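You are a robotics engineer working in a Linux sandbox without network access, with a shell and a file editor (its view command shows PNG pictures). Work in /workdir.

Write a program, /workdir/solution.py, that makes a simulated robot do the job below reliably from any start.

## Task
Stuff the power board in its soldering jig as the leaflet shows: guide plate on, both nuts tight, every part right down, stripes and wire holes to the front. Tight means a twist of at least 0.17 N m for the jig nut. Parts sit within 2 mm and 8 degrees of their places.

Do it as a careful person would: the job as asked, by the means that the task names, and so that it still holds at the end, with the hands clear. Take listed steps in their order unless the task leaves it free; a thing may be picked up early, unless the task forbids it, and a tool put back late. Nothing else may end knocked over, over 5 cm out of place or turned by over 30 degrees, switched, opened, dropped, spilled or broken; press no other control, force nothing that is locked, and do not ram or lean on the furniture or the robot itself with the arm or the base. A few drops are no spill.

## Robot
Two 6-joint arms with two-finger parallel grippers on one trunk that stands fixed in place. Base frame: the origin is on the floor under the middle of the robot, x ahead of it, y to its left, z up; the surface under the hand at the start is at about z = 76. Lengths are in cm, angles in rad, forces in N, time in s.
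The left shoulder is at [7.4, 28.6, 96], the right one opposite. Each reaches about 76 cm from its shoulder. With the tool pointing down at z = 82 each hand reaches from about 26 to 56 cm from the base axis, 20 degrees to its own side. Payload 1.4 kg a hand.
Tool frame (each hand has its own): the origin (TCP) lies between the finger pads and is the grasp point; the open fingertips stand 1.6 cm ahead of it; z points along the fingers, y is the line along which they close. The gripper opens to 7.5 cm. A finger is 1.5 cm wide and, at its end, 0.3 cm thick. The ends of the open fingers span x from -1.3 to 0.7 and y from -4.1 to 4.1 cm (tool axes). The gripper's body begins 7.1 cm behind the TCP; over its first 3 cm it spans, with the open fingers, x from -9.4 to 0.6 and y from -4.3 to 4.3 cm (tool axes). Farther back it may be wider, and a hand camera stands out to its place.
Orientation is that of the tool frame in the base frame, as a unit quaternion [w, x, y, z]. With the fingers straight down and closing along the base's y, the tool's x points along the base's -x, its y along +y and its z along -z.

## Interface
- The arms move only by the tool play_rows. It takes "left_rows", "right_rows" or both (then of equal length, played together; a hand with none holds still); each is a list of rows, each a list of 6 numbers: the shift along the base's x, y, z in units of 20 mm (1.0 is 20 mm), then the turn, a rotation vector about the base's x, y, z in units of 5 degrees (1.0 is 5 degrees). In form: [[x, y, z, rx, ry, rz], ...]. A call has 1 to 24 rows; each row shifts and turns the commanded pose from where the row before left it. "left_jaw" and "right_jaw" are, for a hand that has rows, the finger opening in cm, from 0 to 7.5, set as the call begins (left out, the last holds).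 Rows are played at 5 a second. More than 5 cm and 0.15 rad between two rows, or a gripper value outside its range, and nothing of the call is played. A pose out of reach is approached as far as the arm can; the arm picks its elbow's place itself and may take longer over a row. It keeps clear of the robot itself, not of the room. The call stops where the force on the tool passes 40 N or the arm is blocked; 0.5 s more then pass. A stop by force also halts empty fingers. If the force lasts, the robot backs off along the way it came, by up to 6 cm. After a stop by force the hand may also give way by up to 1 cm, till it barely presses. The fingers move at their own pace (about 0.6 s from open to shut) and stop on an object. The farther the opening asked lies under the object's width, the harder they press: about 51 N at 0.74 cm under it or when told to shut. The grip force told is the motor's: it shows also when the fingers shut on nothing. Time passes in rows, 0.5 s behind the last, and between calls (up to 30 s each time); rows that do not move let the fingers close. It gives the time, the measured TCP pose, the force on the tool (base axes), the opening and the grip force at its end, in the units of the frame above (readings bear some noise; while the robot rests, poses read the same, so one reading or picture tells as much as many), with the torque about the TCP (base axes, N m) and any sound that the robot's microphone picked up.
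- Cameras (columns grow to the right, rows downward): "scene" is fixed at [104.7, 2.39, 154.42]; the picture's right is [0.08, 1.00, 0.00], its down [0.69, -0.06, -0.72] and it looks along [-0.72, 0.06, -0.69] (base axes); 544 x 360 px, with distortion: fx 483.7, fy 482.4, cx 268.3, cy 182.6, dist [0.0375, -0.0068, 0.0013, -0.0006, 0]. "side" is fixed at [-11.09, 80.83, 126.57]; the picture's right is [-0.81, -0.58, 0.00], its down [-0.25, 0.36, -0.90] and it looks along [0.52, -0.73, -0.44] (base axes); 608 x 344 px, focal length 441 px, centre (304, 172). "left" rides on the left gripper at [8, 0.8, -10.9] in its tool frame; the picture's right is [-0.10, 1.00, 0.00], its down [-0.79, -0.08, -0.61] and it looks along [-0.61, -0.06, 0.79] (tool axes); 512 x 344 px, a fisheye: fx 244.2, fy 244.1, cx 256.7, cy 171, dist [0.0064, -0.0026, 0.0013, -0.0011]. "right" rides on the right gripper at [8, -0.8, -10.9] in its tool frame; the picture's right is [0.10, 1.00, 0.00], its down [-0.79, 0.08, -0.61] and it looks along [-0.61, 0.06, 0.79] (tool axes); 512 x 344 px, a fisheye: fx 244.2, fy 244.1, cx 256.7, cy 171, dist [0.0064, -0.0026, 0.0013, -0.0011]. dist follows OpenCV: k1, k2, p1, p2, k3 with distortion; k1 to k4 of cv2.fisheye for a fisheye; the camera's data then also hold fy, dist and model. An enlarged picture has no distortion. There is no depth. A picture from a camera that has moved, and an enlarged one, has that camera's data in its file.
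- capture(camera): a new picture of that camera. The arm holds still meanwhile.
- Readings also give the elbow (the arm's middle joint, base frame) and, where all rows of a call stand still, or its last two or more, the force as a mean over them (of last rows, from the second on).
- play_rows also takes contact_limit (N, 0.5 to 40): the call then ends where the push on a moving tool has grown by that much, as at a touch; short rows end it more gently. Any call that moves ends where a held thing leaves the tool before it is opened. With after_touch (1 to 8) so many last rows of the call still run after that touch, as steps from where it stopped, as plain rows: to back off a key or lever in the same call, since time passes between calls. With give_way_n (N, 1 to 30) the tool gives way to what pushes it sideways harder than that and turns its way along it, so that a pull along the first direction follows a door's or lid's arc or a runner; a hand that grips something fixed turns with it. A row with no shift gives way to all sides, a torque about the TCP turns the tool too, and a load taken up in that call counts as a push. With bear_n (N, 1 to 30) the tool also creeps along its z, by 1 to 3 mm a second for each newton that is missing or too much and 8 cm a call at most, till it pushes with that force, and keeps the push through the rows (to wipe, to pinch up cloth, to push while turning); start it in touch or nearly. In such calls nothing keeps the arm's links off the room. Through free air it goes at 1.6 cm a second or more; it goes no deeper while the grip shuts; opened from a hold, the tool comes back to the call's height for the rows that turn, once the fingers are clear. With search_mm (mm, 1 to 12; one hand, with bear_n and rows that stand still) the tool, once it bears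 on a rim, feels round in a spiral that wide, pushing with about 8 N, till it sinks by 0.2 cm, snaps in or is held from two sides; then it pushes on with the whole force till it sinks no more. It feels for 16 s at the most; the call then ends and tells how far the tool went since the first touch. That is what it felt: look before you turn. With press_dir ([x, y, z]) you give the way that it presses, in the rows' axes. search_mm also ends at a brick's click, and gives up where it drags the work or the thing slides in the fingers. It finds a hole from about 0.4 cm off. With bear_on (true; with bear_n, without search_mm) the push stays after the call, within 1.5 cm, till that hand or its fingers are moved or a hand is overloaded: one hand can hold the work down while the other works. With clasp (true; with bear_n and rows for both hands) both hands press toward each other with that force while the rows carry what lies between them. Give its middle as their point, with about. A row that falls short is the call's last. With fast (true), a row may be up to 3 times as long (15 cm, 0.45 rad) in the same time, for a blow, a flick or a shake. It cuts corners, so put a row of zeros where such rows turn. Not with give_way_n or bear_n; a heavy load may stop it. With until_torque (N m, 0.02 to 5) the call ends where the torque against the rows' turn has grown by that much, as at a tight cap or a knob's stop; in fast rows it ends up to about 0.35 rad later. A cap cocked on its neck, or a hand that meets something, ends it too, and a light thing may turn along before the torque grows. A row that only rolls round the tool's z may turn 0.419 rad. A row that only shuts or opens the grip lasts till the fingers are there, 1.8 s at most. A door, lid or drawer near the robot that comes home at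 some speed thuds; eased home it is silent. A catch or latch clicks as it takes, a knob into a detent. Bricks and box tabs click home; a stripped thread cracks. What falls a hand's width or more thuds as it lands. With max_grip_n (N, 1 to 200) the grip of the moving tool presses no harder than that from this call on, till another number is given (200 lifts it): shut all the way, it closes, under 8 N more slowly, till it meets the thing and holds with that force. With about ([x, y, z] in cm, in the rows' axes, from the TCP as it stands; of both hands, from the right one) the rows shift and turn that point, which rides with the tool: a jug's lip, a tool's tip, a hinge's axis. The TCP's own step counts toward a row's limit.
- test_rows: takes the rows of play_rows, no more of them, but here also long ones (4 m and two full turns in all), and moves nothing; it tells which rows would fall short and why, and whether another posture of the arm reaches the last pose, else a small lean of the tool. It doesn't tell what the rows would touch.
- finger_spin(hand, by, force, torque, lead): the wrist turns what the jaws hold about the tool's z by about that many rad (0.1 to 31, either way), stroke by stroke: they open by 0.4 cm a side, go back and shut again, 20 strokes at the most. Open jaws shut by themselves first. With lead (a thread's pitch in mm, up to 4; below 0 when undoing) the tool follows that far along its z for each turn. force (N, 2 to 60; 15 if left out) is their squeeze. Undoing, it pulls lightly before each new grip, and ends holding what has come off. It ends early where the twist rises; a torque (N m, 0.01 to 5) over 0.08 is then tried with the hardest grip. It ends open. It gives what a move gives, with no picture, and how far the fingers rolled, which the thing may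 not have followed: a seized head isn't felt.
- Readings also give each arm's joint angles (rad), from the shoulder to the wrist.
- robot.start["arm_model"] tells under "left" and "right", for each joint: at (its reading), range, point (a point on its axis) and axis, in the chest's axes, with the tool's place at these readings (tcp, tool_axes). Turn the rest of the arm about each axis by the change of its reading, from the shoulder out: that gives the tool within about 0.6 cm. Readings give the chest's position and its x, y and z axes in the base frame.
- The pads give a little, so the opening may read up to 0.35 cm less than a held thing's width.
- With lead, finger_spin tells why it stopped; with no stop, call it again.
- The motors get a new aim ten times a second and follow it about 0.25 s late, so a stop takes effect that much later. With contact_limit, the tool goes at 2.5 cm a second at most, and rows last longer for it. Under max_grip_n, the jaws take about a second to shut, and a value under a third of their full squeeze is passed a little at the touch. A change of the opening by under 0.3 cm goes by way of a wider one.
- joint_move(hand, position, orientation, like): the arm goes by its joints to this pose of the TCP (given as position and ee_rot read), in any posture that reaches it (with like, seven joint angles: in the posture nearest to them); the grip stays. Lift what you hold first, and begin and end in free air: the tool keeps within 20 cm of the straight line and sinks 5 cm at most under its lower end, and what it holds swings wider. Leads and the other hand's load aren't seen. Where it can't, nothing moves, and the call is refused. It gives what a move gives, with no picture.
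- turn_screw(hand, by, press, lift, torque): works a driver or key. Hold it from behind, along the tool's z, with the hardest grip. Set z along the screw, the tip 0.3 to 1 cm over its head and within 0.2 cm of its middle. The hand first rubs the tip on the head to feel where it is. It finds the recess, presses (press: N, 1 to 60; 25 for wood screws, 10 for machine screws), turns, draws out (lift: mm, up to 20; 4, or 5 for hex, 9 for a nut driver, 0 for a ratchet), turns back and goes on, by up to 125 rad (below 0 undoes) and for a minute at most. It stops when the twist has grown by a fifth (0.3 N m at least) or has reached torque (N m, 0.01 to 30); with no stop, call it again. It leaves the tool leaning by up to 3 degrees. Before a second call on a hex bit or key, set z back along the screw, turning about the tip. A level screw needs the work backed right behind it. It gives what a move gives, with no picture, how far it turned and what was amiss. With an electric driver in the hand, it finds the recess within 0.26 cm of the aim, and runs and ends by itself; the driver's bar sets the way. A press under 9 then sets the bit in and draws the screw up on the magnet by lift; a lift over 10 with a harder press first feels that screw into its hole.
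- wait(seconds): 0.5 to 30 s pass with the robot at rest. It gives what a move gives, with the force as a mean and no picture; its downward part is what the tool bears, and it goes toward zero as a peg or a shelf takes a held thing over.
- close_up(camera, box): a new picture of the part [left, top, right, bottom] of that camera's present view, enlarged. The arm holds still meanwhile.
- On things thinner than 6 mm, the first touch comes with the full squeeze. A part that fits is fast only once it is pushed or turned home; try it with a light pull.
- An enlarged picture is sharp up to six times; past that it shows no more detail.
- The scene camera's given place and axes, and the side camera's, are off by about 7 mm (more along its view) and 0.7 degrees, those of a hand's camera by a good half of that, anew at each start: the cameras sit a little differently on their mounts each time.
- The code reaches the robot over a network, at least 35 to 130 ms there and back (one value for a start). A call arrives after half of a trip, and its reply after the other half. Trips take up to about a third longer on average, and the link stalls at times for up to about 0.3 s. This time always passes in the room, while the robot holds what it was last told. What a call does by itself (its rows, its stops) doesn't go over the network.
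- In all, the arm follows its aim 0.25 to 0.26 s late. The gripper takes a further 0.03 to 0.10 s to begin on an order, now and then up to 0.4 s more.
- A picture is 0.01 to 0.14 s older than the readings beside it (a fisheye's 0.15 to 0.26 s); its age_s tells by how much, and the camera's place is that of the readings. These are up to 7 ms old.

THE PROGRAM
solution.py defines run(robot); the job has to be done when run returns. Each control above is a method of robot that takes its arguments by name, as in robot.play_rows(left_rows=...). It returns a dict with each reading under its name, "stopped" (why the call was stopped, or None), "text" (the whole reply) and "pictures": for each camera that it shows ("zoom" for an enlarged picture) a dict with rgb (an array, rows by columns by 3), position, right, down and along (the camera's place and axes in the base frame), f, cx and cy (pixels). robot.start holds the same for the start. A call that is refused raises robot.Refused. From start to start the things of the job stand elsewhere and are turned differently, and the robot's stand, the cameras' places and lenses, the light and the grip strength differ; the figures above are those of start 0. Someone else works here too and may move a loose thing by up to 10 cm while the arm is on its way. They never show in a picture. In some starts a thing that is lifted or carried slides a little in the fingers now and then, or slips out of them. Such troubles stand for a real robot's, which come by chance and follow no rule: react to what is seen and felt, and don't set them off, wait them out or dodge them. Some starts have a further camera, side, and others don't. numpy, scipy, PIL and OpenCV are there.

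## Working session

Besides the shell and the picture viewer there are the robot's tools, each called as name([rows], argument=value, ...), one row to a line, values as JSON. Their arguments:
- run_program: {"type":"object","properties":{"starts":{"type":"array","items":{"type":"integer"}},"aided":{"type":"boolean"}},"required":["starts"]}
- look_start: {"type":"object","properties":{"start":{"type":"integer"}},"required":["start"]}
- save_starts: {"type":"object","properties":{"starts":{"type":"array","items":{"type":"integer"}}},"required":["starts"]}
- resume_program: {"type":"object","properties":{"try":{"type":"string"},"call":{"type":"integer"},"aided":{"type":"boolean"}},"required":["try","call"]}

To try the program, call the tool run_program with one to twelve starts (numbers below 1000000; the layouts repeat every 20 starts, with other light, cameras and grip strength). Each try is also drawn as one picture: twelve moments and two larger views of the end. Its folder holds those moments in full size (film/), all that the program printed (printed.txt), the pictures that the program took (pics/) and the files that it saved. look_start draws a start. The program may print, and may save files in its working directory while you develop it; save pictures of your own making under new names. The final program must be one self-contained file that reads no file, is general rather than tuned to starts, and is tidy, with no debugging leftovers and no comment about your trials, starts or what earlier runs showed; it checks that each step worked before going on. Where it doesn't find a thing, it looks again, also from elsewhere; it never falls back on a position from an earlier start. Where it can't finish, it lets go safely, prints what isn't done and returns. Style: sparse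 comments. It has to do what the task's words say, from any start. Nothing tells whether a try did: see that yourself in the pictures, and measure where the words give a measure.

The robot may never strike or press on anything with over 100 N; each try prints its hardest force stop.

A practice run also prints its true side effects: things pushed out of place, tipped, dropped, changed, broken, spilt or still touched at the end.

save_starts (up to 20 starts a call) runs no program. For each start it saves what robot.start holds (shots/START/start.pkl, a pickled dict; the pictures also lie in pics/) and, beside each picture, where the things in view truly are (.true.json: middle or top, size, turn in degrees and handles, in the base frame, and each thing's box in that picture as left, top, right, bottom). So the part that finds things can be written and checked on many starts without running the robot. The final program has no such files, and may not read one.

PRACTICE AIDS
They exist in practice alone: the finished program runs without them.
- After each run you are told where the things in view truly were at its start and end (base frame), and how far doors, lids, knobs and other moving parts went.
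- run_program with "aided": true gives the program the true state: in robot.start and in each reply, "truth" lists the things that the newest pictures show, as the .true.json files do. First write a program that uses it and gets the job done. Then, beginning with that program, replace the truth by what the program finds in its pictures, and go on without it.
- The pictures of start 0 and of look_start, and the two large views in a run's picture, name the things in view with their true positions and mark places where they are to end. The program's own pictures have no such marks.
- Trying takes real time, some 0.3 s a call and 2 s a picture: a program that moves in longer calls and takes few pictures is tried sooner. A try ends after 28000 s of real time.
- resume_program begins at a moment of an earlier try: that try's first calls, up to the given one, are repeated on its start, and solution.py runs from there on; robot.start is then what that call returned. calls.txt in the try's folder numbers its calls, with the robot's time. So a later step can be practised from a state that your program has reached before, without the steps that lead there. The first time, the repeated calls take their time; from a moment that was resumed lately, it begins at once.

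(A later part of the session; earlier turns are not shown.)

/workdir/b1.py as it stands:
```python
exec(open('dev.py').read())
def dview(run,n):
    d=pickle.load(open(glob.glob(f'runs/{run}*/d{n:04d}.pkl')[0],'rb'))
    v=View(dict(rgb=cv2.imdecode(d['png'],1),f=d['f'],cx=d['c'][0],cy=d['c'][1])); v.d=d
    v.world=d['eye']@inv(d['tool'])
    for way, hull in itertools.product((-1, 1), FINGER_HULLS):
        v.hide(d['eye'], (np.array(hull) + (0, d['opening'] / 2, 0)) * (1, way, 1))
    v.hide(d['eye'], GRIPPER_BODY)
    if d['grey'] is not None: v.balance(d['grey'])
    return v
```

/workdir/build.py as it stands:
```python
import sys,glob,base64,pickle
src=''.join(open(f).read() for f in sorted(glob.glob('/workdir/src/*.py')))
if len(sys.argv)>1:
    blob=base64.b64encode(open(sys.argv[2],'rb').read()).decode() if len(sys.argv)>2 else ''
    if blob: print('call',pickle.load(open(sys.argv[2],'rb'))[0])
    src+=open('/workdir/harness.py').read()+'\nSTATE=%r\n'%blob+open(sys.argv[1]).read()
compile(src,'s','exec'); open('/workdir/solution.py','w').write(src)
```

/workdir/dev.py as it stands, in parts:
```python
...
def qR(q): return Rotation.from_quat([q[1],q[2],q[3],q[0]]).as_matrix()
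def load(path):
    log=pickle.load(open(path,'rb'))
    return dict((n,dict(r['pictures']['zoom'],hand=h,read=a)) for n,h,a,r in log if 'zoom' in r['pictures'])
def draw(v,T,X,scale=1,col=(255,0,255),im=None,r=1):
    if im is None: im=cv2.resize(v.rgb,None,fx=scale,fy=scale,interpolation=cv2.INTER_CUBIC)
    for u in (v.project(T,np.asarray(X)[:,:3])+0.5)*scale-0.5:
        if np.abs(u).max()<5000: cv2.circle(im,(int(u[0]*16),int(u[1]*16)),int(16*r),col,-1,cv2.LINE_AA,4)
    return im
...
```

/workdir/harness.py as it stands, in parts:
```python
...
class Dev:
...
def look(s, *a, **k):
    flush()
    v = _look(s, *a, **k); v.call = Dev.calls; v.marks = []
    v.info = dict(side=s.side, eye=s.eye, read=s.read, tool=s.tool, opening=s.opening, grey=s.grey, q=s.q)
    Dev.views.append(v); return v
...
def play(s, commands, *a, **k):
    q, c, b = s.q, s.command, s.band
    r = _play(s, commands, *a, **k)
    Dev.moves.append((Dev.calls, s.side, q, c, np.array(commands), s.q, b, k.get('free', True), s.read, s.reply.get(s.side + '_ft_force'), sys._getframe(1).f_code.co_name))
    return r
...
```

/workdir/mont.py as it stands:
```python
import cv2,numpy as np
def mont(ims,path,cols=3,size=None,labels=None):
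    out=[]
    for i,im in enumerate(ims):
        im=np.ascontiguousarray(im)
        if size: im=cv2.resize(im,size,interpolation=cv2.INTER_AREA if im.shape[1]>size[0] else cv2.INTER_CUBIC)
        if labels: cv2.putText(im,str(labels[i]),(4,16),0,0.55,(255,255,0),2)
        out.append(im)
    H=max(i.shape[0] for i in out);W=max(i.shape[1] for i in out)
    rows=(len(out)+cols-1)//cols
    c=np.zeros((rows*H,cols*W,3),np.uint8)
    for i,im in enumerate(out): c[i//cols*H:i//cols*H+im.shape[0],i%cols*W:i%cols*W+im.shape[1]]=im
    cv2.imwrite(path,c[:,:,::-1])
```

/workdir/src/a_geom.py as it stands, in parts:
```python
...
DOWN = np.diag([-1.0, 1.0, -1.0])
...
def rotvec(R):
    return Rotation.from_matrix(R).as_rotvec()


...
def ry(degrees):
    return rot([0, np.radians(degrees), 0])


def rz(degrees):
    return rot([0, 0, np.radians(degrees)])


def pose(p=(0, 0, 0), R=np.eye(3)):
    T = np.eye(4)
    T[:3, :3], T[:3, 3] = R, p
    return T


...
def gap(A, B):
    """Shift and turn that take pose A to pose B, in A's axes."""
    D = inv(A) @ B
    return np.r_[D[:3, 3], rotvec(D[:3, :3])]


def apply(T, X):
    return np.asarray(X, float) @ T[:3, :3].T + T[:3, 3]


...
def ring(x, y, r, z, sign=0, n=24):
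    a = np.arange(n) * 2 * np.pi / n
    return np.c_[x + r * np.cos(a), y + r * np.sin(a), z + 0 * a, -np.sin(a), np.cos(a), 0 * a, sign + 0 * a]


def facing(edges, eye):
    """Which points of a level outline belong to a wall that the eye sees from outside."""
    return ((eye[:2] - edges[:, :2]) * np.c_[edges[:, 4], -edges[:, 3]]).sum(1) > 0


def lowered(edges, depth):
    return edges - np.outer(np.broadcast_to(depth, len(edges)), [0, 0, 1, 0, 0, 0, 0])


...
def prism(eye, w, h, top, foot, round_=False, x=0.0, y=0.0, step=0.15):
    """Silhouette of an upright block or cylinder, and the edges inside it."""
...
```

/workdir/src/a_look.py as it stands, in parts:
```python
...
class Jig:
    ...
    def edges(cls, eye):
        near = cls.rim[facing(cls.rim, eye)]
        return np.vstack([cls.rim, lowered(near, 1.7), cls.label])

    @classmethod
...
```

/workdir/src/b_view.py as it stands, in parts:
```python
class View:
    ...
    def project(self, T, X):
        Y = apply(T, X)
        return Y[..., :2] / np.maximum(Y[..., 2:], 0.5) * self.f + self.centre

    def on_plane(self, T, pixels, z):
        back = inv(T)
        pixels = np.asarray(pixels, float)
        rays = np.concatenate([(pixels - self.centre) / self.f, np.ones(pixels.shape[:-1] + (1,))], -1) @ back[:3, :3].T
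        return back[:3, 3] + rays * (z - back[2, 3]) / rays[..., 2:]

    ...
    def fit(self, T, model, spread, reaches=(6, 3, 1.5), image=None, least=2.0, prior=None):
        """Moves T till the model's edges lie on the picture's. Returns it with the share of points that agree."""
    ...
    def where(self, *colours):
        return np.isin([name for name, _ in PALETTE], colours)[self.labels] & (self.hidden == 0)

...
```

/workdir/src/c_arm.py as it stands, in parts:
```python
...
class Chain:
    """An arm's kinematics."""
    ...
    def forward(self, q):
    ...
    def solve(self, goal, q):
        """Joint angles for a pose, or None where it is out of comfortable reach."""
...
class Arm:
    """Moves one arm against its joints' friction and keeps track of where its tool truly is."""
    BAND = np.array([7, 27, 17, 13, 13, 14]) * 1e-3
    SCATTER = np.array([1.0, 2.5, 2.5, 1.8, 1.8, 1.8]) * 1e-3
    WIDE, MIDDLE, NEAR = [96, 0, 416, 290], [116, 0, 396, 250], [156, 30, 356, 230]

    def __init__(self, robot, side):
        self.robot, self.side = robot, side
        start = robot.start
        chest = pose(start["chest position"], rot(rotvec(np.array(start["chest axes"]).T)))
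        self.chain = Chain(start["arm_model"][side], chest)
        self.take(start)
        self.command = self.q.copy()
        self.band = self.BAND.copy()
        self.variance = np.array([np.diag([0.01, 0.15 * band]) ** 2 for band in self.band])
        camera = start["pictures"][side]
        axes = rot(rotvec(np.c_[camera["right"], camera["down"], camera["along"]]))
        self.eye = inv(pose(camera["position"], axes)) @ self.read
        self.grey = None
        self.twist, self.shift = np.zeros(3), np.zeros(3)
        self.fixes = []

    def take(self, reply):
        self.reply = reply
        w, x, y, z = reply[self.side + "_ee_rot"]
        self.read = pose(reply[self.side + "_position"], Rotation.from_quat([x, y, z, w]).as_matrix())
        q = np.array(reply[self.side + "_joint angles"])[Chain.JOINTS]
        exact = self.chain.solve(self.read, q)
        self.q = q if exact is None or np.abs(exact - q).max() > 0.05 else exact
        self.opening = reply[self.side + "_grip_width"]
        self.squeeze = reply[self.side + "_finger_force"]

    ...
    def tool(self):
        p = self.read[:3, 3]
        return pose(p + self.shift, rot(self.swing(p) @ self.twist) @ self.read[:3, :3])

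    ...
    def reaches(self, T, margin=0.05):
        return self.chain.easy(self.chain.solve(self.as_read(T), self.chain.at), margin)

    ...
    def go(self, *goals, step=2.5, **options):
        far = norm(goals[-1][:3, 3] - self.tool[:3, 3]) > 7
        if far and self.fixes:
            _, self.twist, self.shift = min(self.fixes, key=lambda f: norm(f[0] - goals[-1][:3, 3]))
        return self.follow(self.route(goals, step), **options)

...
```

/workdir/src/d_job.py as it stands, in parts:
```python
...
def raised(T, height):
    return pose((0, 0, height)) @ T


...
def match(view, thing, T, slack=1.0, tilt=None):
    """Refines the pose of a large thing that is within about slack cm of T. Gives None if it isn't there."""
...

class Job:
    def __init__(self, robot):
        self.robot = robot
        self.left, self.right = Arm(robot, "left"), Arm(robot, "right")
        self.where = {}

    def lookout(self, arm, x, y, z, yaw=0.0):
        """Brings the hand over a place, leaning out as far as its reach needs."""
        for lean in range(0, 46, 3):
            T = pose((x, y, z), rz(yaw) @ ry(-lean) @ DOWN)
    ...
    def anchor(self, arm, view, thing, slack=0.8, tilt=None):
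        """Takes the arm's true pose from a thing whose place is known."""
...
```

View /workdir/v/a.png

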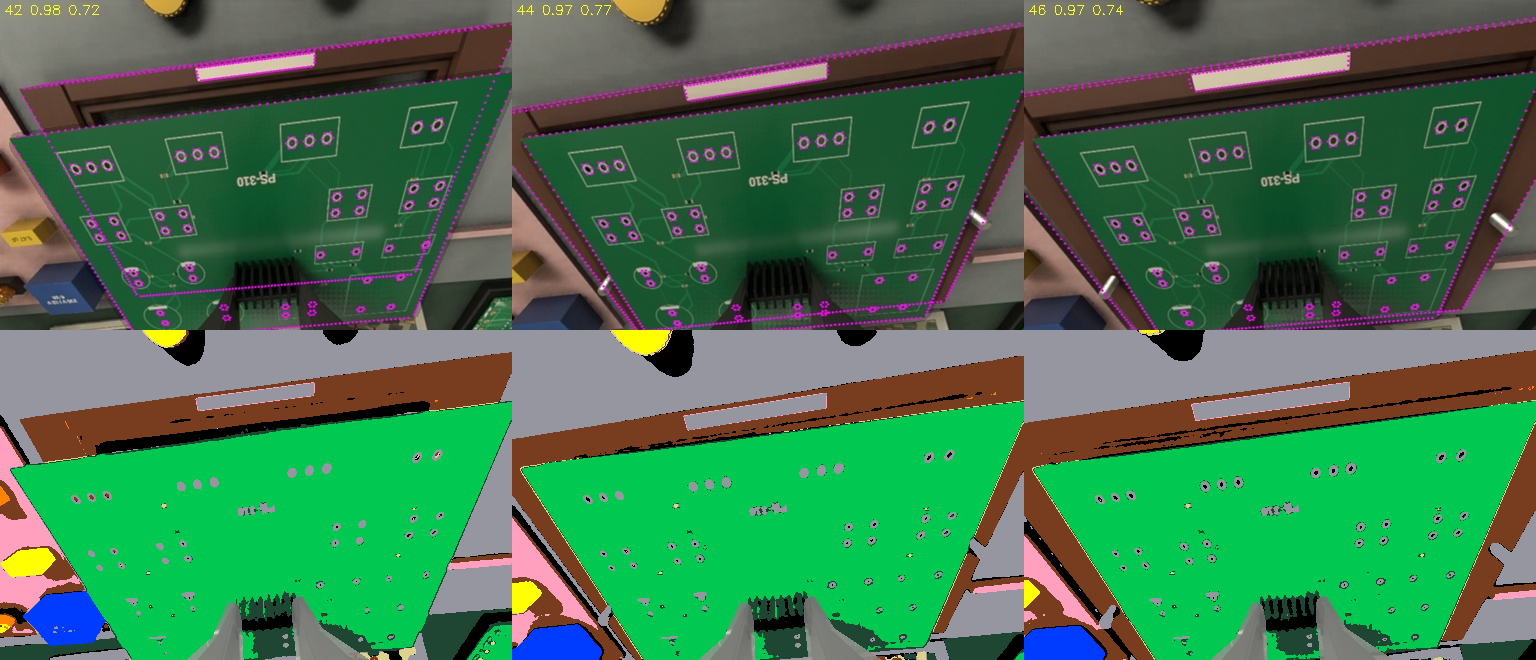

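```bash
cd /workdir && python - <<'E'
s=open('src/a_look.py').read()
s=s.replace('''        near = cls.rim[facing(cls.rim, eye)]
        return np.vstack([cls.rim, lowered(near, 1.7), cls.label])
''','''        return np.vstack([lowered(cls.rim, 1.7 * facing(cls.rim, eye)), cls.label])
''')
open('src/a_look.py','w').write(s)
E
cat > s2.py <<'E'
def script(job):
    arm=job.left; job.where[Plate]=job.home
    rng=np.random.default_rng(1); log=[]
    def see():
        v=arm.look(Arm.MIDDLE); T=match(v,Plate,v.world@job.home,0.8)
        log.append((arm.q,arm.read,job.home@inv(T)@arm.eye,arm.command))
    arm.go(pose((44,11,85),DOWN)); see()
    for j in (0,1,2,3,4,5):
        a=np.array([8,14,14,20,20,20])[j]*1e-3
        for d in (2*a,-a/2,-a/2,-a,a/2,a/2):
            q=arm.q.copy(); c=arm.q+0.3*(arm.command-arm.q); c[j]=q[j]+d+np.sign(d)*arm.band[j]
            arm.play([c,c]); see()
    pickle.dump(log,open('back.pkl','wb'))
E
python build.py s2.py runs/011_start3/cp_plate.pkl
```

```text
call 94
```

resume_program(try="runs/011_start3", call=94)

```text
start 3: the program ran to its end; ended at 167 s after 74 calls; force stops 0; side effects: none; picture: runs/012_start3/film.png
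truly, at the start (base frame, cm): bare power board middle [45.2, 30.5, 79.0], turned 0.0 degrees; guide plate middle [45.2, 45.5, 78.9], turned 0.0 degrees; transformer middle [52.4, -8.4, 78.8], turned -90.0 degrees; ring choke middle [52.4, -15.2, 78.9], turned -90.0 degrees; large capacitor middle [52.4, -21.6, 79.0], turned -90.0 degrees; large capacitor middle [52.4, -27.6, 79.0], turned -90.0 degrees; small capacitor middle [47.2, -21.6, 78.5], turned -90.0 degrees; small capacitor middle [47.2, -27.6, 78.5], turned -90.0 degrees; film capacitor middle [47.0, -8.4, 78.3], turned -90.0 degrees; film capacitor middle [47.0, -14.8, 78.3], turned -90.0 degrees; relay middle [42.2, -8.4, 78.3], turned -90.0 degrees; relay middle [42.2, -14.8, 78.3], turned -90.0 degrees; relay middle [42.2, -21.6, 78.3], turned -90.0 degrees; relay middle [42.2, -27.6, 78.3], turned -90.0 degrees; three-way terminal middle [37.6, -14.8, 78.3], turned -90.0 degrees; three-way terminal middle [37.6, -21.6, 78.3], turned -90.0 degrees
truly, at the end (base frame, cm): bare power board middle [46.4, 10.0, 80.2], turned -90.0 degrees; guide plate middle [46.4, 10.0, 80.6], turned -90.0 degrees; transformer middle [52.4, -8.4, 78.8], turned -90.0 degrees; ring choke middle [52.4, -15.2, 78.9], turned -90.0 degrees; large capacitor middle [52.4, -21.6, 79.0], turned -90.0 degrees; large capacitor middle [52.4, -27.6, 79.0], turned -90.0 degrees; small capacitor middle [47.2, -21.6, 78.5], turned -90.0 degrees; small capacitor middle [47.2, -27.6, 78.5], turned -90.0 degrees; film capacitor middle [47.0, -8.4, 78.3], turned -90.0 degrees; film capacitor middle [47.0, -14.8, 78.3], turned -90.0 degrees; relay middle [42.2, -8.4, 78.3], turned -90.0 degrees; relay middle [42.2, -14.8, 78.3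], turned -90.0 degrees; relay middle [42.2, -21.6, 78.3], turned -90.0 degrees; relay middle [42.2, -27.6, 78.3], turned -90.0 degrees; three-way terminal middle [37.6, -14.8, 78.3], turned -90.0 degrees; three-way terminal middle [37.6, -21.6, 78.3], turned -90.0 degrees
[168 166s] END wall 380
```

```bash
cd /workdir && cat > b4.py <<'E'
exec(open('dev.py').read())
st=pickle.load(open('runs/011_start3/cp_plate.pkl','rb'))[1]
ch=Chain.__new__(Chain); vars(ch).update(st['left']['chain'])
L=pickle.load(open('runs/012_start3/back.pkl','rb'))
f=lambda x:' '.join('%6.1f'%(v*1e3) for v in x)
q0=L[0][0]; e0=None; p=q0
for q,read,T,c in L:
    qt=ch.solve(T,q); e=qt-q
    if e0 is None: e0=e; print(f(e0)); d0=T[:3,3]-read[:3,3]
    print('dq',f(q-p),'| err',f(e-e0),'| pos',np.round(T[:3,3]-read[:3,3]-d0,2)); p=q
E
python b4.py
```

```text
 -14.4   66.8 -111.6   97.5  -40.6   25.6
dq    0.0    0.0    0.0    0.0    0.0    0.0 | err    0.0    0.0    0.0    0.0    0.0    0.0 | pos [0. 0. 0.]
dq   13.0   -0.0   -2.2   -0.1   -0.7   -1.0 | err   -6.3   -0.3    2.8   -0.4   -4.2    0.9 | pos [ 0.03  0.2  -0.04]
dq   -5.5   -1.5    3.8   -2.5   -0.1    0.5 | err   -0.8    1.4   -1.5    2.3   -4.1    0.3 | pos [-0.04 -0.02 -0.01]
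dq   -1.4   -1.6    1.7   -2.8   -1.0    0.6 | err    0.5    3.0   -3.4    5.2   -3.0   -0.2 | pos [-0.08 -0.04 -0.03]
dq   -1.4   -0.6   -0.1    0.7   -0.1   -1.4 | err    0.9    3.6   -3.3    4.5   -3.0    1.2 | pos [-0.08 -0.06 -0.05]
dq    6.3    3.0   -3.2    0.4    0.2    0.3 | err   -5.4    0.5    1.7    2.7   -3.1    1.0 | pos [-0.03  0.2  -0.05]
dq    0.7   -0.7    1.6   -0.9    0.0    0.7 | err   -5.8    1.1    0.3    3.4   -3.0    0.3 | pos [-0.01  0.22 -0.04]
dq   -1.8   31.5    2.3    0.2   -2.2   -0.9 | err   -3.9    0.3   -2.5    3.9   -0.7    1.2 | pos [0.05 0.14 0.05]
dq   -2.0   -4.0   -0.5    0.7    1.6   -0.1 | err   -1.9    4.1   -2.1    3.1   -2.2    1.4 | pos [-0.03  0.05 -0.11]
dq   -0.5   -0.2   -0.8    1.1    0.0    1.5 | err   -1.5    3.7   -1.3    1.7   -2.4   -0.4 | pos [-0.03  0.04 -0.12]
dq    1.3   -5.6   -2.7    2.1    0.6   -0.8 | err   -2.8    2.5    0.7   -0.1   -3.0    0.6 | pos [-0.01  0.07 -0.12]
dq    1.2    1.4    4.8   -4.3   -0.8   -0.7 | err   -4.0    1.1   -4.5    4.3   -2.3    1.2 | pos [0.08 0.1  0.07]
dq    0.1    1.0   -1.3   -0.4   -1.8    0.1 | err   -4.1    0.4   -3.4    4.8   -0.4    1.2 | pos [0.06 0.14 0.07]
dq    0.7   -1.0   19.3    2.3    1.8    1.1 | err   -4.8    0.7   -0.5    1.3   -1.9    0.4 | pos [0.08 0.13 0.01]
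dq   -2.1   -0.7    0.5   -2.5   -1.0   -0.1 | err   -2.8    1.8   -2.2    4.4   -1.1    0.4 | pos [0.01 0.09 0.01]
dq   -0.7   -0.3    0.1    0.2   -0.0   -0.7 | err   -2.1    1.8   -2.6    3.9   -1.1    1.1 | pos [0.02 0.05 0.02]
dq    1.8    1.1   -8.6    1.2    0.6   -0.4 | err   -3.8    0.9   -0.2    3.0   -1.9    1.4 | pos [ 0.    0.12 -0.01]
dq   -0.4   -1.5   10.1   -2.3   -0.6    1.7 | err   -3.4    1.5   -1.6    4.0   -1.0   -0.0 | pos [0.02 0.11 0.01]
dq   -0.1   -3.8    6.9   -5.7   -1.0   -0.1 | err   -3.4    1.4   -1.7    3.6   -0.2   -0.0 | pos [0.04 0.12 0.01]
dq    0.4   -0.5    0.1   11.2   -0.4   -1.4 | err   -3.8    0.5    0.6   -8.2    0.1    1.4 | pos [ 0.26  0.03 -0.04]
dq   -1.4    1.1   -1.4    7.3    1.2    0.8 | err   -2.4   -0.9    2.6    3.1   -0.7    0.6 | pos [-0.05  0.1   0.04]
dq    0.7   -2.6    3.5   -7.2    0.6    0.5 | err   -3.2    1.8   -1.2    5.0   -1.6    0.0 | pos [-0.01  0.1   0.01]
dq   -1.3   -0.4    0.0  -13.1   -0.6   -1.6 | err   -1.8    2.0   -0.9    4.3   -1.2    1.8 | pos [-0.03  0.05 -0.02]
dq    2.9    3.1   -5.0   26.2    0.2    1.5 | err   -4.8   -1.3    4.5   -6.2   -1.1    0.2 | pos [ 0.14  0.11 -0.02]
dq    0.2   -1.2    2.7   21.9   -1.7   -1.3 | err   -4.9    0.0    1.6   -2.6    1.0    1.5 | pos [0.15 0.13 0.02]
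dq    0.7    0.7   -2.1    4.4   35.9    1.3 | err   -5.7   -1.1    4.0   -5.9   -4.3    0.2 | pos [ 0.13  0.08 -0.01]
dq    0.2   -2.0    3.7   -4.0   -9.9    0.0 | err   -5.8    0.7    0.4   -2.0    1.7    0.4 | pos [0.17 0.17 0.  ]
dq   -0.3    0.3   -1.4   -0.4   -8.1   -0.4 | err   -5.3    0.6    1.3   -1.1    2.4    0.7 | pos [ 0.13  0.19 -0.  ]
dq    0.3   -1.9    3.8   -2.9  -17.1    0.1 | err   -5.5    2.2   -1.7    1.5    1.7    0.6 | pos [0.14 0.18 0.03]
dq   -0.7    1.5   -2.6    2.6    8.1    1.5 | err   -4.9    0.6    1.2   -1.1   -3.8   -1.0 | pos [0.09 0.08 0.02]
dq    0.1   -0.3    1.4   -1.6    9.0   -1.8 | err   -4.9    0.8   -0.2    0.6   -3.7    1.1 | pos [0.08 0.07 0.04]
dq   -0.5    1.4   -2.8    4.4   -1.3   39.6 | err   -4.7   -0.9    3.0   -4.0   -2.0   -1.9 | pos [0.13 0.09 0.02]
dq   -1.0   -1.9    2.8   -1.9   -1.8   -3.0 | err   -3.5    0.9    0.1   -2.0   -0.0    0.2 | pos [0.14 0.06 0.02]
dq   -0.4    1.5   -2.3    2.2   -0.7  -10.4 | err   -3.0   -0.6    2.1   -4.1    0.9    2.6 | pos [0.14 0.05 0.03]
dq    1.5   -1.6    1.8   -2.6    1.1  -22.6 | err   -4.4    0.9    0.3   -1.5   -0.0    4.4 | pos [0.13 0.09 0.01]
dq   -0.4    1.6   -3.0    3.4   -0.9    7.7 | err   -4.1   -1.0    3.5   -5.0    0.9   -1.6 | pos [0.14 0.11 0.01]
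dq   -0.5   -1.0    1.8   -0.5   -0.1    9.5 | err   -3.5    0.2    1.2   -2.2    0.8    1.2 | pos [0.12 0.08 0.02]
```

```bash
cd /workdir && cat > b4.py <<'E'
exec(open('dev.py').read())
st=pickle.load(open('runs/011_start0/cp_plate.pkl','rb'))[1]
ch=Chain.__new__(Chain); vars(ch).update(st['left']['chain'])
L=pickle.load(open('runs/006_start0/log.pkl','rb'))
print(len(L),[type(x) for x in L[5]])
f=lambda x:' '.join('%5.1f'%(v*1e3) for v in x)
pq=pe=None;R=[]
for e in L:
    a=[x for x in e if isinstance(x,dict) and 'left_position' in x]
    if not a: continue
    a=a[-1]; q=np.array(a['left_joint angles'])[[0,1,3,4,5,6]]; T=pose(a['left_position'],qR(a['left_ee_rot'])); ex=ch.solve(T,q)
    F=ch.forward(q)[0]
    if ex is None: continue
    R.append(np.r_[q,ex,T[:3,3]-F[:3,3],rotvec(T[:3,:3]@F[:3,:3].T)*57])
R=np.array(R); D=np.diff(R,axis=0); small=np.abs(D[:,:6]).max(1)<0.03
for d in D[small][30:48]: print(f(d[:6]),'|',f(d[6:12]),'|',d[12:].round(2))
print(small.sum(),D[small][:,12:].std(0)/1.41, R[:,12:].mean(0), R[:,12:].std(0))
E
python b4.py
```

```text
63 [<class 'str'>, <class 'str'>, <class 'dict'>, <class 'dict'>]
  0.0   0.0   0.0   0.0   0.0   0.0 |   0.0   0.0   0.0   0.0   0.0   0.0 | [0. 0. 0. 0. 0. 0.]
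  0.0   0.0   0.0   0.0   0.0   0.0 |   0.0   0.0   0.0   0.0   0.0   0.0 | [0. 0. 0. 0. 0. 0.]
  0.0   0.0  -2.0   0.0   0.0   0.0 |  -0.1   0.7  -1.2   0.4  -0.0  -0.1 | [-0.03  0.   -0.03  0.01  0.11 -0.  ]
  0.0   0.0   0.0   0.0   0.0   0.0 |   0.0   0.0   0.0   0.0   0.0   0.0 | [0. 0. 0. 0. 0. 0.]
  0.0   0.0   0.0   0.0   0.0   0.0 |   0.0   0.0   0.0   0.0   0.0   0.0 | [0. 0. 0. 0. 0. 0.]
  0.0  -2.0   0.0   0.0   0.0   0.0 |   0.1  -1.5   0.0  -0.5   0.2   0.1 | [ 0.01 -0.   -0.01  0.01 -0.   -0.  ]
  0.0   0.0   0.0   0.0   0.0   0.0 |   0.0   0.0   0.0   0.0   0.0   0.0 | [0. 0. 0. 0. 0. 0.]
  0.0   0.0   0.0   0.0   0.0   0.0 |   0.0   0.0   0.0   0.0   0.0   0.0 | [0. 0. 0. 0. 0. 0.]
  0.0   0.0   0.0   0.0   0.0   0.0 |  -0.1   0.7  -1.2   0.4   0.0  -0.1 | [0.02 0.   0.01 0.   0.   0.  ]
  0.0   0.0   0.0   0.0   0.0   0.0 |   0.0   0.0   0.0   0.0   0.0   0.0 | [0. 0. 0. 0. 0. 0.]
  0.0   0.0   0.0   0.0   0.0   0.0 |   0.0   0.0   0.0   0.0   0.0   0.0 | [0. 0. 0. 0. 0. 0.]
  0.0   0.0  -1.0   2.0   0.0   0.0 |   0.1  -2.6   1.6  -1.0   0.2   0.1 | [ 0.   -0.   -0.01 -0.   -0.17 -0.  ]
  0.0   0.0   0.0   0.0   0.0   0.0 |   0.0   0.0   0.0   0.0   0.0   0.0 | [0. 0. 0. 0. 0. 0.]
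  0.0   0.0   0.0   0.0   0.0   0.0 |   0.0   0.0   0.0   0.0   0.0   0.0 | [0. 0. 0. 0. 0. 0.]
 -2.0   0.0   0.0   0.0   0.0   0.0 |  -0.0   0.3  -1.2   0.8  -0.0  -0.0 | [ 0.01 -0.05  0.02  0.   -0.   -0.11]
  0.0   0.0   0.0   0.0   0.0   0.0 |   0.0   0.0   0.0   0.0   0.0   0.0 | [0. 0. 0. 0. 0. 0.]
  0.0   0.0   0.0   0.0   0.0   0.0 |   0.0   0.0   0.0   0.0   0.0   0.0 | [0. 0. 0. 0. 0. 0.]
  0.0   0.0  -2.0   0.0   0.0   0.0 |  -0.1   0.7  -1.6   0.8   0.0  -0.1 | [-0.03  0.   -0.02  0.01  0.11 -0.  ]
51 [0.006 0.005 0.006 0.01  0.026 0.011] [-0.015  0.011  0.004 -0.035 -0.017 -0.022] [0.021 0.02  0.028 0.051 0.076 0.076]
```

```bash
cd /workdir && cat > b4.py <<'E'
exec(open('dev.py').read())
st=pickle.load(open('runs/011_start3/cp_plate.pkl','rb'))[1]
ch=Chain.__new__(Chain); vars(ch).update(st['left']['chain'])
L=pickle.load(open('runs/012_start3/back.pkl','rb'))
M=pickle.load(open('runs/012_start3/moves.pkl','rb'))
f=lambda x:' '.join('%5.1f'%(v*1e3) for v in x)
g=lambda x:' '.join('%4.0f'%(v*1e3) for v in x)
C=None;p=None
for (q,read,T,c),m in zip(L,M):
    cb,cs=m[3],m[4]
    if C is None: C=ch.forward(cb)[0]
    A,B=ch.forward(cb)[0],ch.forward(cs[-1])[0]
    C=pose(C[:3,3]+B[:3,3]-A[:3,3],B[:3,:3]@A[:3,:3].T@C[:3,:3])
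    qc=ch.solve(C,q)
    # remove the constant tool-frame error before solving
    if p is None: E=inv(T)@read
    qt=ch.solve(T@E,q)
    if p is None: p=qt; q0=q
    print('link',f(qt-p),'| motor-link',f(q-qt),'| cmd-motor',g(qc-q)); p=qt
E
python b4.py
```

```text
link   0.0   0.0   0.0   0.0   0.0   0.0 | motor-link   0.0   0.0   0.0   0.0   0.0   0.0 | cmd-motor    1   28  -21   20  -16   -9
link   6.6  -0.4   0.5  -0.5  -4.9   0.1 | motor-link   6.4   0.3  -2.7   0.4   4.2  -1.1 | cmd-motor    9    9   -4    9   -7    1
link   0.1   0.2  -0.5   0.2  -0.0  -0.0 | motor-link   0.8  -1.3   1.5  -2.3   4.1  -0.6 | cmd-motor   -1    4   -5    8   -5    2
link  -0.1   0.0  -0.2   0.1   0.0   0.1 | motor-link  -0.5  -2.9   3.4  -5.2   3.0  -0.0 | cmd-motor   -5    3   -3    8   -3    3
link  -1.0  -0.0  -0.0   0.0  -0.0  -0.0 | motor-link  -0.9  -3.5   3.3  -4.5   3.0  -1.4 | cmd-motor   -9    2   -1    4   -4    5
link   0.0   0.0   1.7  -1.4   0.1   0.1 | motor-link   5.4  -0.6  -1.5  -2.8   3.1  -1.2 | cmd-motor    6   -2    3    4   -4    4
link   0.3  -0.1   0.2  -0.1   0.1  -0.0 | motor-link   5.8  -1.2  -0.1  -3.5   3.0  -0.6 | cmd-motor   10    0   -1    5   -4    3
link   0.0  30.6  -0.5   0.7  -0.3  -0.1 | motor-link   4.0  -0.3   2.6  -4.0   1.1  -1.4 | cmd-motor    6   24   -2    4   -2    4
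link   0.1  -0.1  -0.1  -0.1   0.1   0.0 | motor-link   2.0  -4.1   2.3  -3.2   2.7  -1.6 | cmd-motor    5  -31   -0    3   -5    4
link  -0.1  -0.6   0.1  -0.4  -0.1  -0.2 | motor-link   1.6  -3.7   1.4  -1.7   2.8   0.2 | cmd-motor    3  -36    1    3   -4    2
link   0.1  -6.8  -0.7   0.2   0.1   0.1 | motor-link   2.8  -2.5  -0.7   0.1   3.3  -0.8 | cmd-motor    0  -37    3    1   -5    4
link  -0.0  -0.0  -0.4   0.1  -0.1  -0.1 | motor-link   4.1  -1.1   4.5  -4.3   2.7  -1.4 | cmd-motor   -0   29   -3    7   -4    4
link   0.1   0.3  -0.2   0.1   0.1   0.1 | motor-link   4.1  -0.4   3.4  -4.8   0.8  -1.4 | cmd-motor    1   29    1    5   -2    4
link   0.0   0.3  19.5   0.6   0.0   0.5 | motor-link   4.8  -1.6   3.2  -3.1   2.5  -0.7 | cmd-motor    0    7   26    2   -5    2
link  -0.1   0.3  -1.1   0.5  -0.2  -0.2 | motor-link   2.8  -2.6   4.8  -6.0   1.7  -0.7 | cmd-motor    3   -1  -19    6   -4    3
link   0.0  -0.3  -0.2  -0.3  -0.0   0.0 | motor-link   2.1  -2.6   5.1  -5.6   1.7  -1.4 | cmd-motor    3   -3  -19    4   -4    4
link  -0.0  -0.0  -5.5  -0.1  -0.1  -0.2 | motor-link   3.8  -1.5   2.0  -4.2   2.4  -1.6 | cmd-motor   -0   -5  -17    3   -5    4
link   0.1  -0.5   7.7  -0.7   0.2   0.4 | motor-link   3.3  -2.5   4.4  -5.8   1.6  -0.2 | cmd-motor    1   -3   18    6   -4    2
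link  -0.1  -3.6   6.2  -5.8  -0.1  -0.1 | motor-link   3.3  -2.7   5.0  -5.6   0.7  -0.3 | cmd-motor    1   -0   20   10   -3    3
link  -0.1  -1.3   2.1  -0.5  -0.2   0.1 | motor-link   3.8  -1.9   3.0   6.0   0.5  -1.8 | cmd-motor    1   -3    8   45   -4    5
link   0.0  -0.3  -0.3  19.6   0.1  -0.0 | motor-link   2.3  -0.4   2.0  -6.3   1.6  -1.0 | cmd-motor    3   -5    5   -8   -5    3
link  -0.1   0.1   0.0  -5.6  -0.2  -0.1 | motor-link   3.1  -3.1   5.5  -7.9   2.4  -0.4 | cmd-motor    1   -2   -1    3   -5    3
link   0.0  -0.2   0.9 -14.5  -0.0   0.1 | motor-link   1.7  -3.4   4.6  -6.5   1.8  -2.1 | cmd-motor    3   -4    1   -3   -4    5
link   0.0  -0.3  -0.4  16.7   0.1  -0.1 | motor-link   4.6  -0.0  -0.1   3.1   1.9  -0.6 | cmd-motor   -1   -7    7   12   -4    2
link   0.0   0.0  -1.5  26.8   0.0   0.0 | motor-link   4.8  -1.2   4.1  -1.8   0.2  -1.9 | cmd-motor    0   -4    1   17   -3    5
link   0.1  -0.1   0.6   0.9  30.6  -1.5 | motor-link   5.4  -0.4   1.4   1.7   5.5   0.8 | cmd-motor    0   -5    4    9   11    3
link   0.1  -0.2   0.1  -0.0  -3.9   0.3 | motor-link   5.5  -2.2   5.1  -2.3  -0.5   0.5 | cmd-motor    1   -3   -1   14  -13    3
link   0.1   0.1  -0.5   0.6  -7.4   0.3 | motor-link   5.1  -2.0   4.2  -3.3  -1.2  -0.2 | cmd-motor    1   -4    3   12  -15    4
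link   0.1  -0.5   0.5  -0.1 -17.7   0.9 | motor-link   5.3  -3.5   7.6  -6.1  -0.5  -1.0 | cmd-motor    1   -3   -1   14  -17    3
link  -0.0  -0.1   0.3  -0.1   2.6  -0.3 | motor-link   4.7  -1.9   4.6  -3.4   5.0   0.8 | cmd-motor    2   -6    4   10   11    2
link   0.2   0.0   0.1   0.1   9.1  -0.2 | motor-link   4.7  -2.2   6.0  -5.1   4.9  -0.9 | cmd-motor    1   -5    1   12   11    5
link   0.6   1.3  -2.3   2.5   2.4  37.4 | motor-link   3.6  -2.1   5.5  -3.2   1.2   1.3 | cmd-motor    2   -6    5    7    3   16
link   0.1  -0.1  -0.0  -0.0   0.1  -0.9 | motor-link   2.5  -3.8   8.3  -5.1  -0.6  -0.8 | cmd-motor    2   -3    0   12    1  -15
link  -0.1  -0.4   0.4  -0.5  -0.2  -8.2 | motor-link   2.2  -2.0   5.7  -2.4  -1.2  -2.9 | cmd-motor    2   -6    4    9   -0  -12
link  -0.4  -1.0   1.5  -1.6  -0.9 -21.3 | motor-link   4.0  -2.6   5.9  -3.5   0.8  -4.3 | cmd-motor    0   -3    1   13   -3   -9
link   0.0  -0.1   0.1   0.1   0.1   1.7 | motor-link   3.7  -0.8   2.9  -0.1  -0.1   1.7 | cmd-motor    1   -6    5    8   -2   17
link   0.3   0.6  -1.5   3.3   0.4  12.6 | motor-link   2.8  -2.4   6.2  -3.9  -0.7  -1.4 | cmd-motor    2   -4    1   11   -2   16
```

```bash
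cd /workdir && python - <<'E'
s=open('src/c_arm.py').read()
s=s.replace('''    BAND = np.array([7, 27, 17, 13, 13, 14]) * 1e-3
''','''    PLAY = np.array([3.0, 2.2, 2.5, 3.0, 2.8, 2.5]) * 1e-3
    BAND = np.array([10, 29, 19, 16, 16, 16]) * 1e-3
''')
s=s.replace('''        self.take(start)
        self.command''','''        self.q = np.array(start[side + "_joint angles"])[Chain.JOINTS]
        self.take(start)
        self.command''')
s=s.replace('''        self.reply = reply
        w, x, y, z = reply[self.side + "_ee_rot"]
        self.read = pose(reply[self.side + "_position"], Rotation.from_quat([x, y, z, w]).as_matrix())
        q = np.array(reply[self.side + "_joint angles"])[Chain.JOINTS]
        exact = self.chain.solve(self.read, q)
        self.q = q if exact is None or np.abs(exact - q).max() > 0.05 else exact
''','''        """Notes a reading. The links follow the motors only once the gears' play is taken up."""
        self.reply = reply
        motors = np.array(reply[self.side + "_joint angles"])[Chain.JOINTS]
        self.q = np.clip(self.q, motors - self.PLAY, motors + self.PLAY)
        self.read = self.chain.forward(self.q)[0]
''')
open('src/c_arm.py','w').write(s)
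s=open('harness.py').read()
s=s.replace("s.reply.get(s.side + '_ft_force'),","s.reply.get(s.side + '_ft_force') + s.reply[s.side + '_position'] + s.reply[s.side + '_joint angles'],")
open('harness.py','w').write(s)
E
cat > b5.py <<'E'
exec(open('dev.py').read())
class R: pass
for s in (0,3,7,12):
  r=R(); r.start=pickle.load(open(f'shots/{s}/start.pkl','rb'))
  for side in ('left','right'):
    a=Arm(r,side); ch=a.chain
    if s==0: print(ch.points,ch.axes,ch.limits,ch.tool[:3,3],ch.at)
    for p in ((46.4,21.4),(48.2,-1.4),(35.75,6),(35.75,14)):
        o=[]
        for z in (81.5,84,87):
            o.append(''.join('#' if a.reaches(pose((*p,z),rz(y)@DOWN),0.0) else '.' for y in range(-180,180,20)))
        print(s,side,p,*o, ch.points[0].round(1))
E
python b5.py | head -60
```

```text
[[  6.006  29.989  91.91 ]
 [  7.416  28.569  96.   ]
 [ 13.434  22.477 120.97 ]
 [ 31.121   4.604 122.98 ]
 [ 33.93    1.763 115.6  ]
 [ 31.191   4.584 112.05 ]] [[ 0.     0.    -1.   ]
 [ 0.711  0.703  0.   ]
 [ 0.711  0.703  0.   ]
 [ 0.711  0.703  0.   ]
 [ 0.703 -0.711  0.007]
 [-0.012 -0.002  1.   ]] [[-2.583  3.019]
 [-1.536  2.059]
 [ 0.035  3.054]
 [-1.536  1.536]
 [ 0.035  3.107]
 [-2.059  2.059]] [26.951  4.695 98.9  ] [0.79  0.33  1.401 1.404 1.581 0.774]
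0 left (46.4, 21.4) ...############... ...############... ...############... [ 6.  30.  91.9]
0 left (48.2, -1.4) ..#..........#.... .............#.... .................. [ 6.  30.  91.9]
0 left (35.75, 6) ..############.... ..############.... ..############.... [ 6.  30.  91.9]
0 left (35.75, 14) ..############.... ..############.... ..############.... [ 6.  30.  91.9]
[[  5.994 -30.011  91.91 ]
 [  7.944 -29.572  96.   ]
 [ 11.824 -28.702 122.1  ]
 [ 36.435 -23.197 122.77 ]
 [ 40.316 -22.328 115.38 ]
 [ 36.465 -23.167 111.84 ]] [[ 0.     0.     1.   ]
 [-0.218  0.976  0.   ]
 [-0.218  0.976  0.   ]
 [-0.218  0.976  0.   ]
 [-0.976 -0.218 -0.003]
 [ 0.002  0.008 -1.   ]] [[-2.583  3.019]
 [-1.536  2.059]
 [ 0.035  3.054]
 [-1.536  1.536]
 [ 0.035  3.107]
 [-2.059  2.059]] [ 32.085 -23.086  98.73 ] [0.22  0.151 1.633 1.354 1.563 0.213]
0 right (46.4, 21.4) .................. .................. .................. [  6.  -30.   91.9]
0 right (48.2, -1.4) .....##........##. .....##.........#. .....#..........#. [  6.  -30.   91.9]
0 right (35.75, 6) ......############ ......############ ......#####...#### [  6.  -30.   91.9]
0 right (35.75, 14) ......#........... ......#........... .................. [  6.  -30.   91.9]
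3 left (46.4, 21.4) ...############... ...############... ...############... [ 6.  30.  91.9]
3 left (48.2, -1.4) ..#..........#.... .............#.... .................. [ 6.  30.  91.9]
3 left (35.75, 6) ..############.... ..############.... ..############.... [ 6.  30.  91.9]
3 left (35.75, 14) ..############.... ..############.... ..############.... [ 6.  30.  91.9]
3 right (46.4, 21.4) .................. .................. .................. [  6.  -30.   91.9]
3 right (48.2, -1.4) .....##........##. .....##.........#. .....#..........#. [  6.  -30.   91.9]
3 right (35.75, 6) ......############ ......############ ......####....#### [  6.  -30.   91.9]
3 right (35.75, 14) ......#........... ......#........... .................. [  6.  -30.   91.9]
7 left (46.4, 21.4) ...############... ...############... ...############... [ 6.  30.  91.9]
7 left (48.2, -1.4) ..#..........#.... .............#.... .................. [ 6.  30.  91.9]
7 left (35.75, 6) .#############.... .#############.... .#############.... [ 6.  30.  91.9]
7 left (35.75, 14) ..############.... ..############.... ..############.... [ 6.  30.  91.9]
7 right (46.4, 21.4) .................. .................. .................. [  6.  -30.   91.9]
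7 right (48.2, -1.4) .....##........##. .....##.........#. .....#..........#. [  6.  -30.   91.9]
7 right (35.75, 6) ......############ ......############ ......#####...#### [  6.  -30.   91.9]
7 right (35.75, 14) ......#........... ......#........... .................. [  6.  -30.   91.9]
12 left (46.4, 21.4) ...############... ...############... ...############... [ 6.  30.  91.9]
12 left (48.2, -1.4) ..#..........#.... .............#.... .................. [ 6.  30.  91.9]
12 left (35.75, 6) ..############.... ..############.... ..############.... [ 6.  30.  91.9]
12 left (35.75, 14) ..############.... ..############.... ..############.... [ 6.  30.  91.9]
```

```bash
cd /workdir && cat > s2.py <<'E'
def script(job):
    arm=job.left; job.where[Plate]=job.home; arm.band+=arm.PLAY
    arm.go(pose((44,11,86),DOWN)); v=arm.look(); job.anchor(arm,v,Plate)
    for p,yaw,lean in (((36,14,82),0,0),((33,14,83),0,25),((37,10,85),-80,25),((43,19,85),0,25)):
        arm.go(raised(arm.tool,3),pose(p,rz(yaw)@ry(-lean)@DOWN)); v=arm.look([36,0,476,300]); job.anchor(arm,v,Plate)
        u=v.project(v.world,[(35.7,13.3,78) if p[0]<40 else (46.4,20.7,80)])[0]
        # zoom on it
        ray=np.r_[(u-v.centre)/v.f,1]
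        R=np.array(job.robot.capture(camera='left')['pictures']['left']['rgb'])
        Y=apply(v.world,(35.7,13.3,78) if p[0]<40 else (46.4,20.7,80)); th=np.arccos(Y[2]/norm(Y)); c=Y[:2]/norm(Y[:2])*th*244+(256,171)
        c=np.clip(c,50,(460,292)).astype(int)
        z=job.robot.close_up(camera='left',box=[int(c[0]-48),int(c[1]-36),int(c[0]+48),int(c[1]+36)])['pictures']['zoom']
        cv2.imwrite('z%d.png'%Dev.calls,z['rgb'][:,:,::-1])
E
python build.py s2.py runs/011_start3/cp_plate.pkl; python - <<'E'
import pickle
st=pickle.load(open('/workdir/runs/011_start3/cp_plate.pkl','rb'))[1]; print(st['where']['Jig'])
E
```

```text
call 94
[[-3.27950402e-02  9.99462098e-01  0.00000000e+00  4.64150558e+01]
 [-9.99462098e-01 -3.27950402e-02 -0.00000000e+00  9.11408072e+00]
 [-0.00000000e+00  0.00000000e+00  1.00000000e+00  7.93905920e+01]
 [ 0.00000000e+00  0.00000000e+00  0.00000000e+00  1.00000000e+00]]
```

resume_program(try="runs/011_start3", call=94)

```text
start 3: the program ran to its end; ended at 130 s after 18 calls; force stops 0; side effects: none; picture: runs/013_start3/film.png
truly, at the start (base frame, cm): bare power board middle [45.2, 30.5, 79.0], turned 0.0 degrees; guide plate middle [45.2, 45.5, 78.9], turned 0.0 degrees; transformer middle [52.4, -8.4, 78.8], turned -90.0 degrees; ring choke middle [52.4, -15.2, 78.9], turned -90.0 degrees; large capacitor middle [52.4, -21.6, 79.0], turned -90.0 degrees; large capacitor middle [52.4, -27.6, 79.0], turned -90.0 degrees; small capacitor middle [47.2, -21.6, 78.5], turned -90.0 degrees; small capacitor middle [47.2, -27.6, 78.5], turned -90.0 degrees; film capacitor middle [47.0, -8.4, 78.3], turned -90.0 degrees; film capacitor middle [47.0, -14.8, 78.3], turned -90.0 degrees; relay middle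 [42.2, -8.4, 78.3], turned -90.0 degrees; relay middle [42.2, -14.8, 78.3], turned -90.0 degrees; relay middle [42.2, -21.6, 78.3], turned -90.0 degrees; relay middle [42.2, -27.6, 78.3], turned -90.0 degrees; three-way terminal middle [37.6, -14.8, 78.3], turned -90.0 degrees; three-way terminal middle [37.6, -21.6, 78.3], turned -90.0 degrees
truly, at the end (base frame, cm): bare power board middle [46.4, 10.0, 80.2], turned -90.0 degrees; guide plate middle [46.4, 10.0, 80.6], turned -90.0 degrees; transformer middle [52.4, -8.4, 78.8], turned -90.0 degrees; ring choke middle [52.4, -15.2, 78.9], turned -90.0 degrees; large capacitor middle [52.4, -21.6, 79.0], turned -90.0 degrees; large capacitor middle [52.4, -27.6, 79.0], turned -90.0 degrees; small capacitor middle [47.2, -21.6, 78.5], turned -90.0 degrees; small capacitor middle [47.2, -27.6, 78.5], turned -90.0 degrees; film capacitor middle [47.0, -8.4, 78.3], turned -90.0 degrees; film capacitor middle [47.0, -14.8, 78.3], turned -90.0 degrees; relay middle [42.2, -8.4, 78.3], turned -90.0 degrees; relay middle [42.2, -14.8, 78.3], turned -90.0 degrees; relay middle [42.2, -21.6, 78.3], turned -90.0 degrees; relay middle [42.2, -27.6, 78.3], turned -90.0 degrees; three-way terminal middle [37.6, -14.8, 78.3], turned -90.0 degrees; three-way terminal middle [37.6, -21.6, 78.3], turned -90.0 degrees
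[112 130s] END wall 30
```

```bash
cd /workdir && python - <<'E'
exec(open('dev.py').read())
ims=[cv2.imread(f)[:,:,::-1] for f in sorted(glob.glob('runs/013_start3/z*.png'))]
ims=[(255*(i/255)**0.7).astype(np.uint8) for i in ims]
mont(ims,'v/a.png',4,size=(400,300))
E
```

```text
(no output)
```

View /workdir/v/a.png

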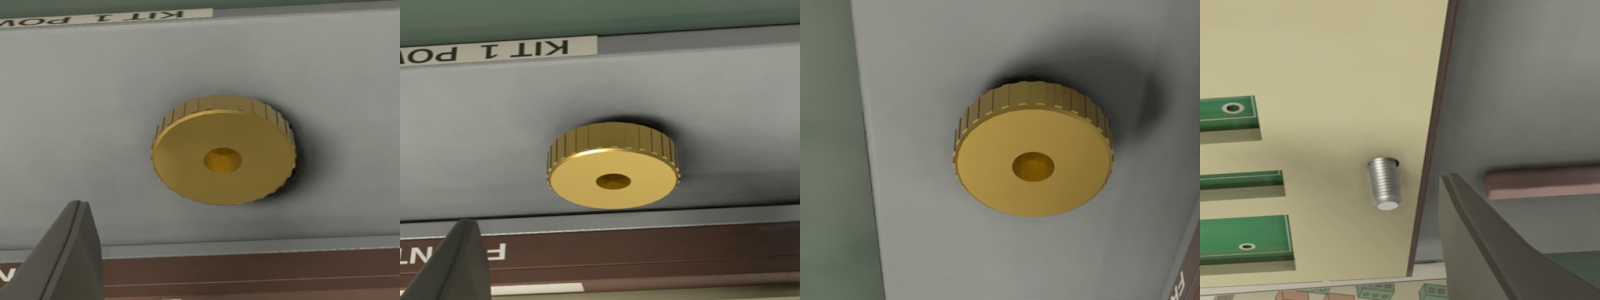

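```bash
cd /workdir && cat >> src/a_look.py <<'E'


# Small things have their origin in the middle of their top.

class Nut:
    name = "nut"
    colours = ("yellow", "khaki")
    size = (2.4, 2.4, 0.6)
    solid = np.vstack([ring(0, 0, 1.25, z, n=12)[:, :3] for z in (0, -0.6)])

    @staticmethod
    def border(eye):
        return prism(eye, 2.4, 2.4, 0, -0.6, True)[0] - [0, 0, 0, 0, 0, 0, 1]

    @staticmethod
    def edges(eye):
        return np.vstack([prism(eye, 2.38, 2.38, -0.04, -0.6, True)[0], ring(0, 0, 0.32, 0, 1)])
E
cat >> src/d_job.py <<'E'

    def find_small(self, view, thing, near, radius, yaw):
        """The places near a point, at its height, that show a small thing."""
        T = view.world @ pose(near, rz(yaw))
        border = thing.border(inv(T)[:3, 3])
        outward = np.c_[border[:, 4], -border[:, 3], np.zeros(len(border))]
        contrast = view.contrast(*thing.colours)
        count, _, stats, centres = cv2.connectedComponentsWithStats((cv2.GaussianBlur(contrast, (0, 0), 2) > 0).astype(np.uint8))
        found = []
        for area, centre in zip(stats[1:, 4], centres[1:]):
            p = view.on_plane(view.world, centre, near[2] - thing.size[2] / 2) + (0, 0, thing.size[2] / 2)
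            T = view.world @ pose(p, rz(yaw))
            expected = cv2.contourArea(cv2.convexHull(view.project(T, thing.solid).astype(np.float32)))
            if norm(p - near) < radius and 0.4 < area / expected < 1.5:
                T = match_small(view, thing, T, 0.6)
                if T is not None:
                    found.append(inv(view.world) @ T)
        return sorted(found, key=lambda T: norm(T[:3, 3] - near))
E
python - <<'E'
s=open('/workdir/src/d_job.py').read()
s=s.replace('''class Job:
''','''def match_small(view, thing, T, slack, height=0.2, turn=0.002):
    """Refines the pose of a small thing whose tilt is known."""
    spread = (slack, slack, height, 0.002, 0.002, turn)
    reach = slack * view.f / T[2, 3]
    prior = T
    T, _ = view.fit(T, thing.border, spread, np.geomspace(reach, 3, 3), view.contrast(*thing.colours) * 30)
    T, share = view.fit(T, thing.edges, spread, (3, 2, 1.5), prior=prior)
    return T if share > 0.55 and view.points > 15 else None


class Job:
''')
open('/workdir/src/d_job.py','w').write(s)
E
cat > b2.py <<'E'
exec(open('b1.py').read())
np.set_printoptions(precision=2)
st=pickle.load(open(f'runs/011_start3/cp_plate.pkl','rb'))[1]; H=st['home']; ims=[]
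for f in sorted(glob.glob(f'runs/013_start3/d0*.pkl'))+['runs/011_start3/d0094.pkl']:
    n=int(f[-8:-4]); v=dview(f.split('/')[1],n); P=match(v,Plate,v.world@H,0.8)
    if P is None: continue
    v.world=P@inv(H); im=v.rgb.copy()
    for T in Job.find_small(None,v,Nut,apply(H,(0,-10.7,-1.5)),10,-90):
        print(n,gap(H,T)[:3],v.doubt[:3],v.points); draw(v,v.world@T,Nut.edges(inv(v.world@T)[:3,3]),im=im,r=0.5)
    ims.append(im)
mont(ims,'v/a.png',3)
E
python b2.py
```

```text
96 [ -3.95 -10.56  -1.19] [0.02 0.01 0.07] 77
96 [  4.07 -10.56  -1.55] [0.02 0.01 0.07] 77
98 [  3.92 -10.75  -1.33] [0.09 0.08 0.13] 81
98 [ -3.93 -10.87  -1.16] [0.09 0.08 0.13] 81
106 [ -3.76 -10.54  -1.71] [0.2  0.02 0.15] 69
106 [  3.86 -10.6   -1.38] [0.2  0.02 0.15] 69
110 [  3.24 -10.85  -0.82] [0.08 0.03 0.07] 87
110 [ -4.16 -10.84  -1.01] [0.08 0.03 0.07] 87
94 [ -3.88 -10.61  -0.95] [0.02 0.01 0.08] 74
94 [  4.06 -10.56  -1.54] [0.02 0.01 0.08] 74
```

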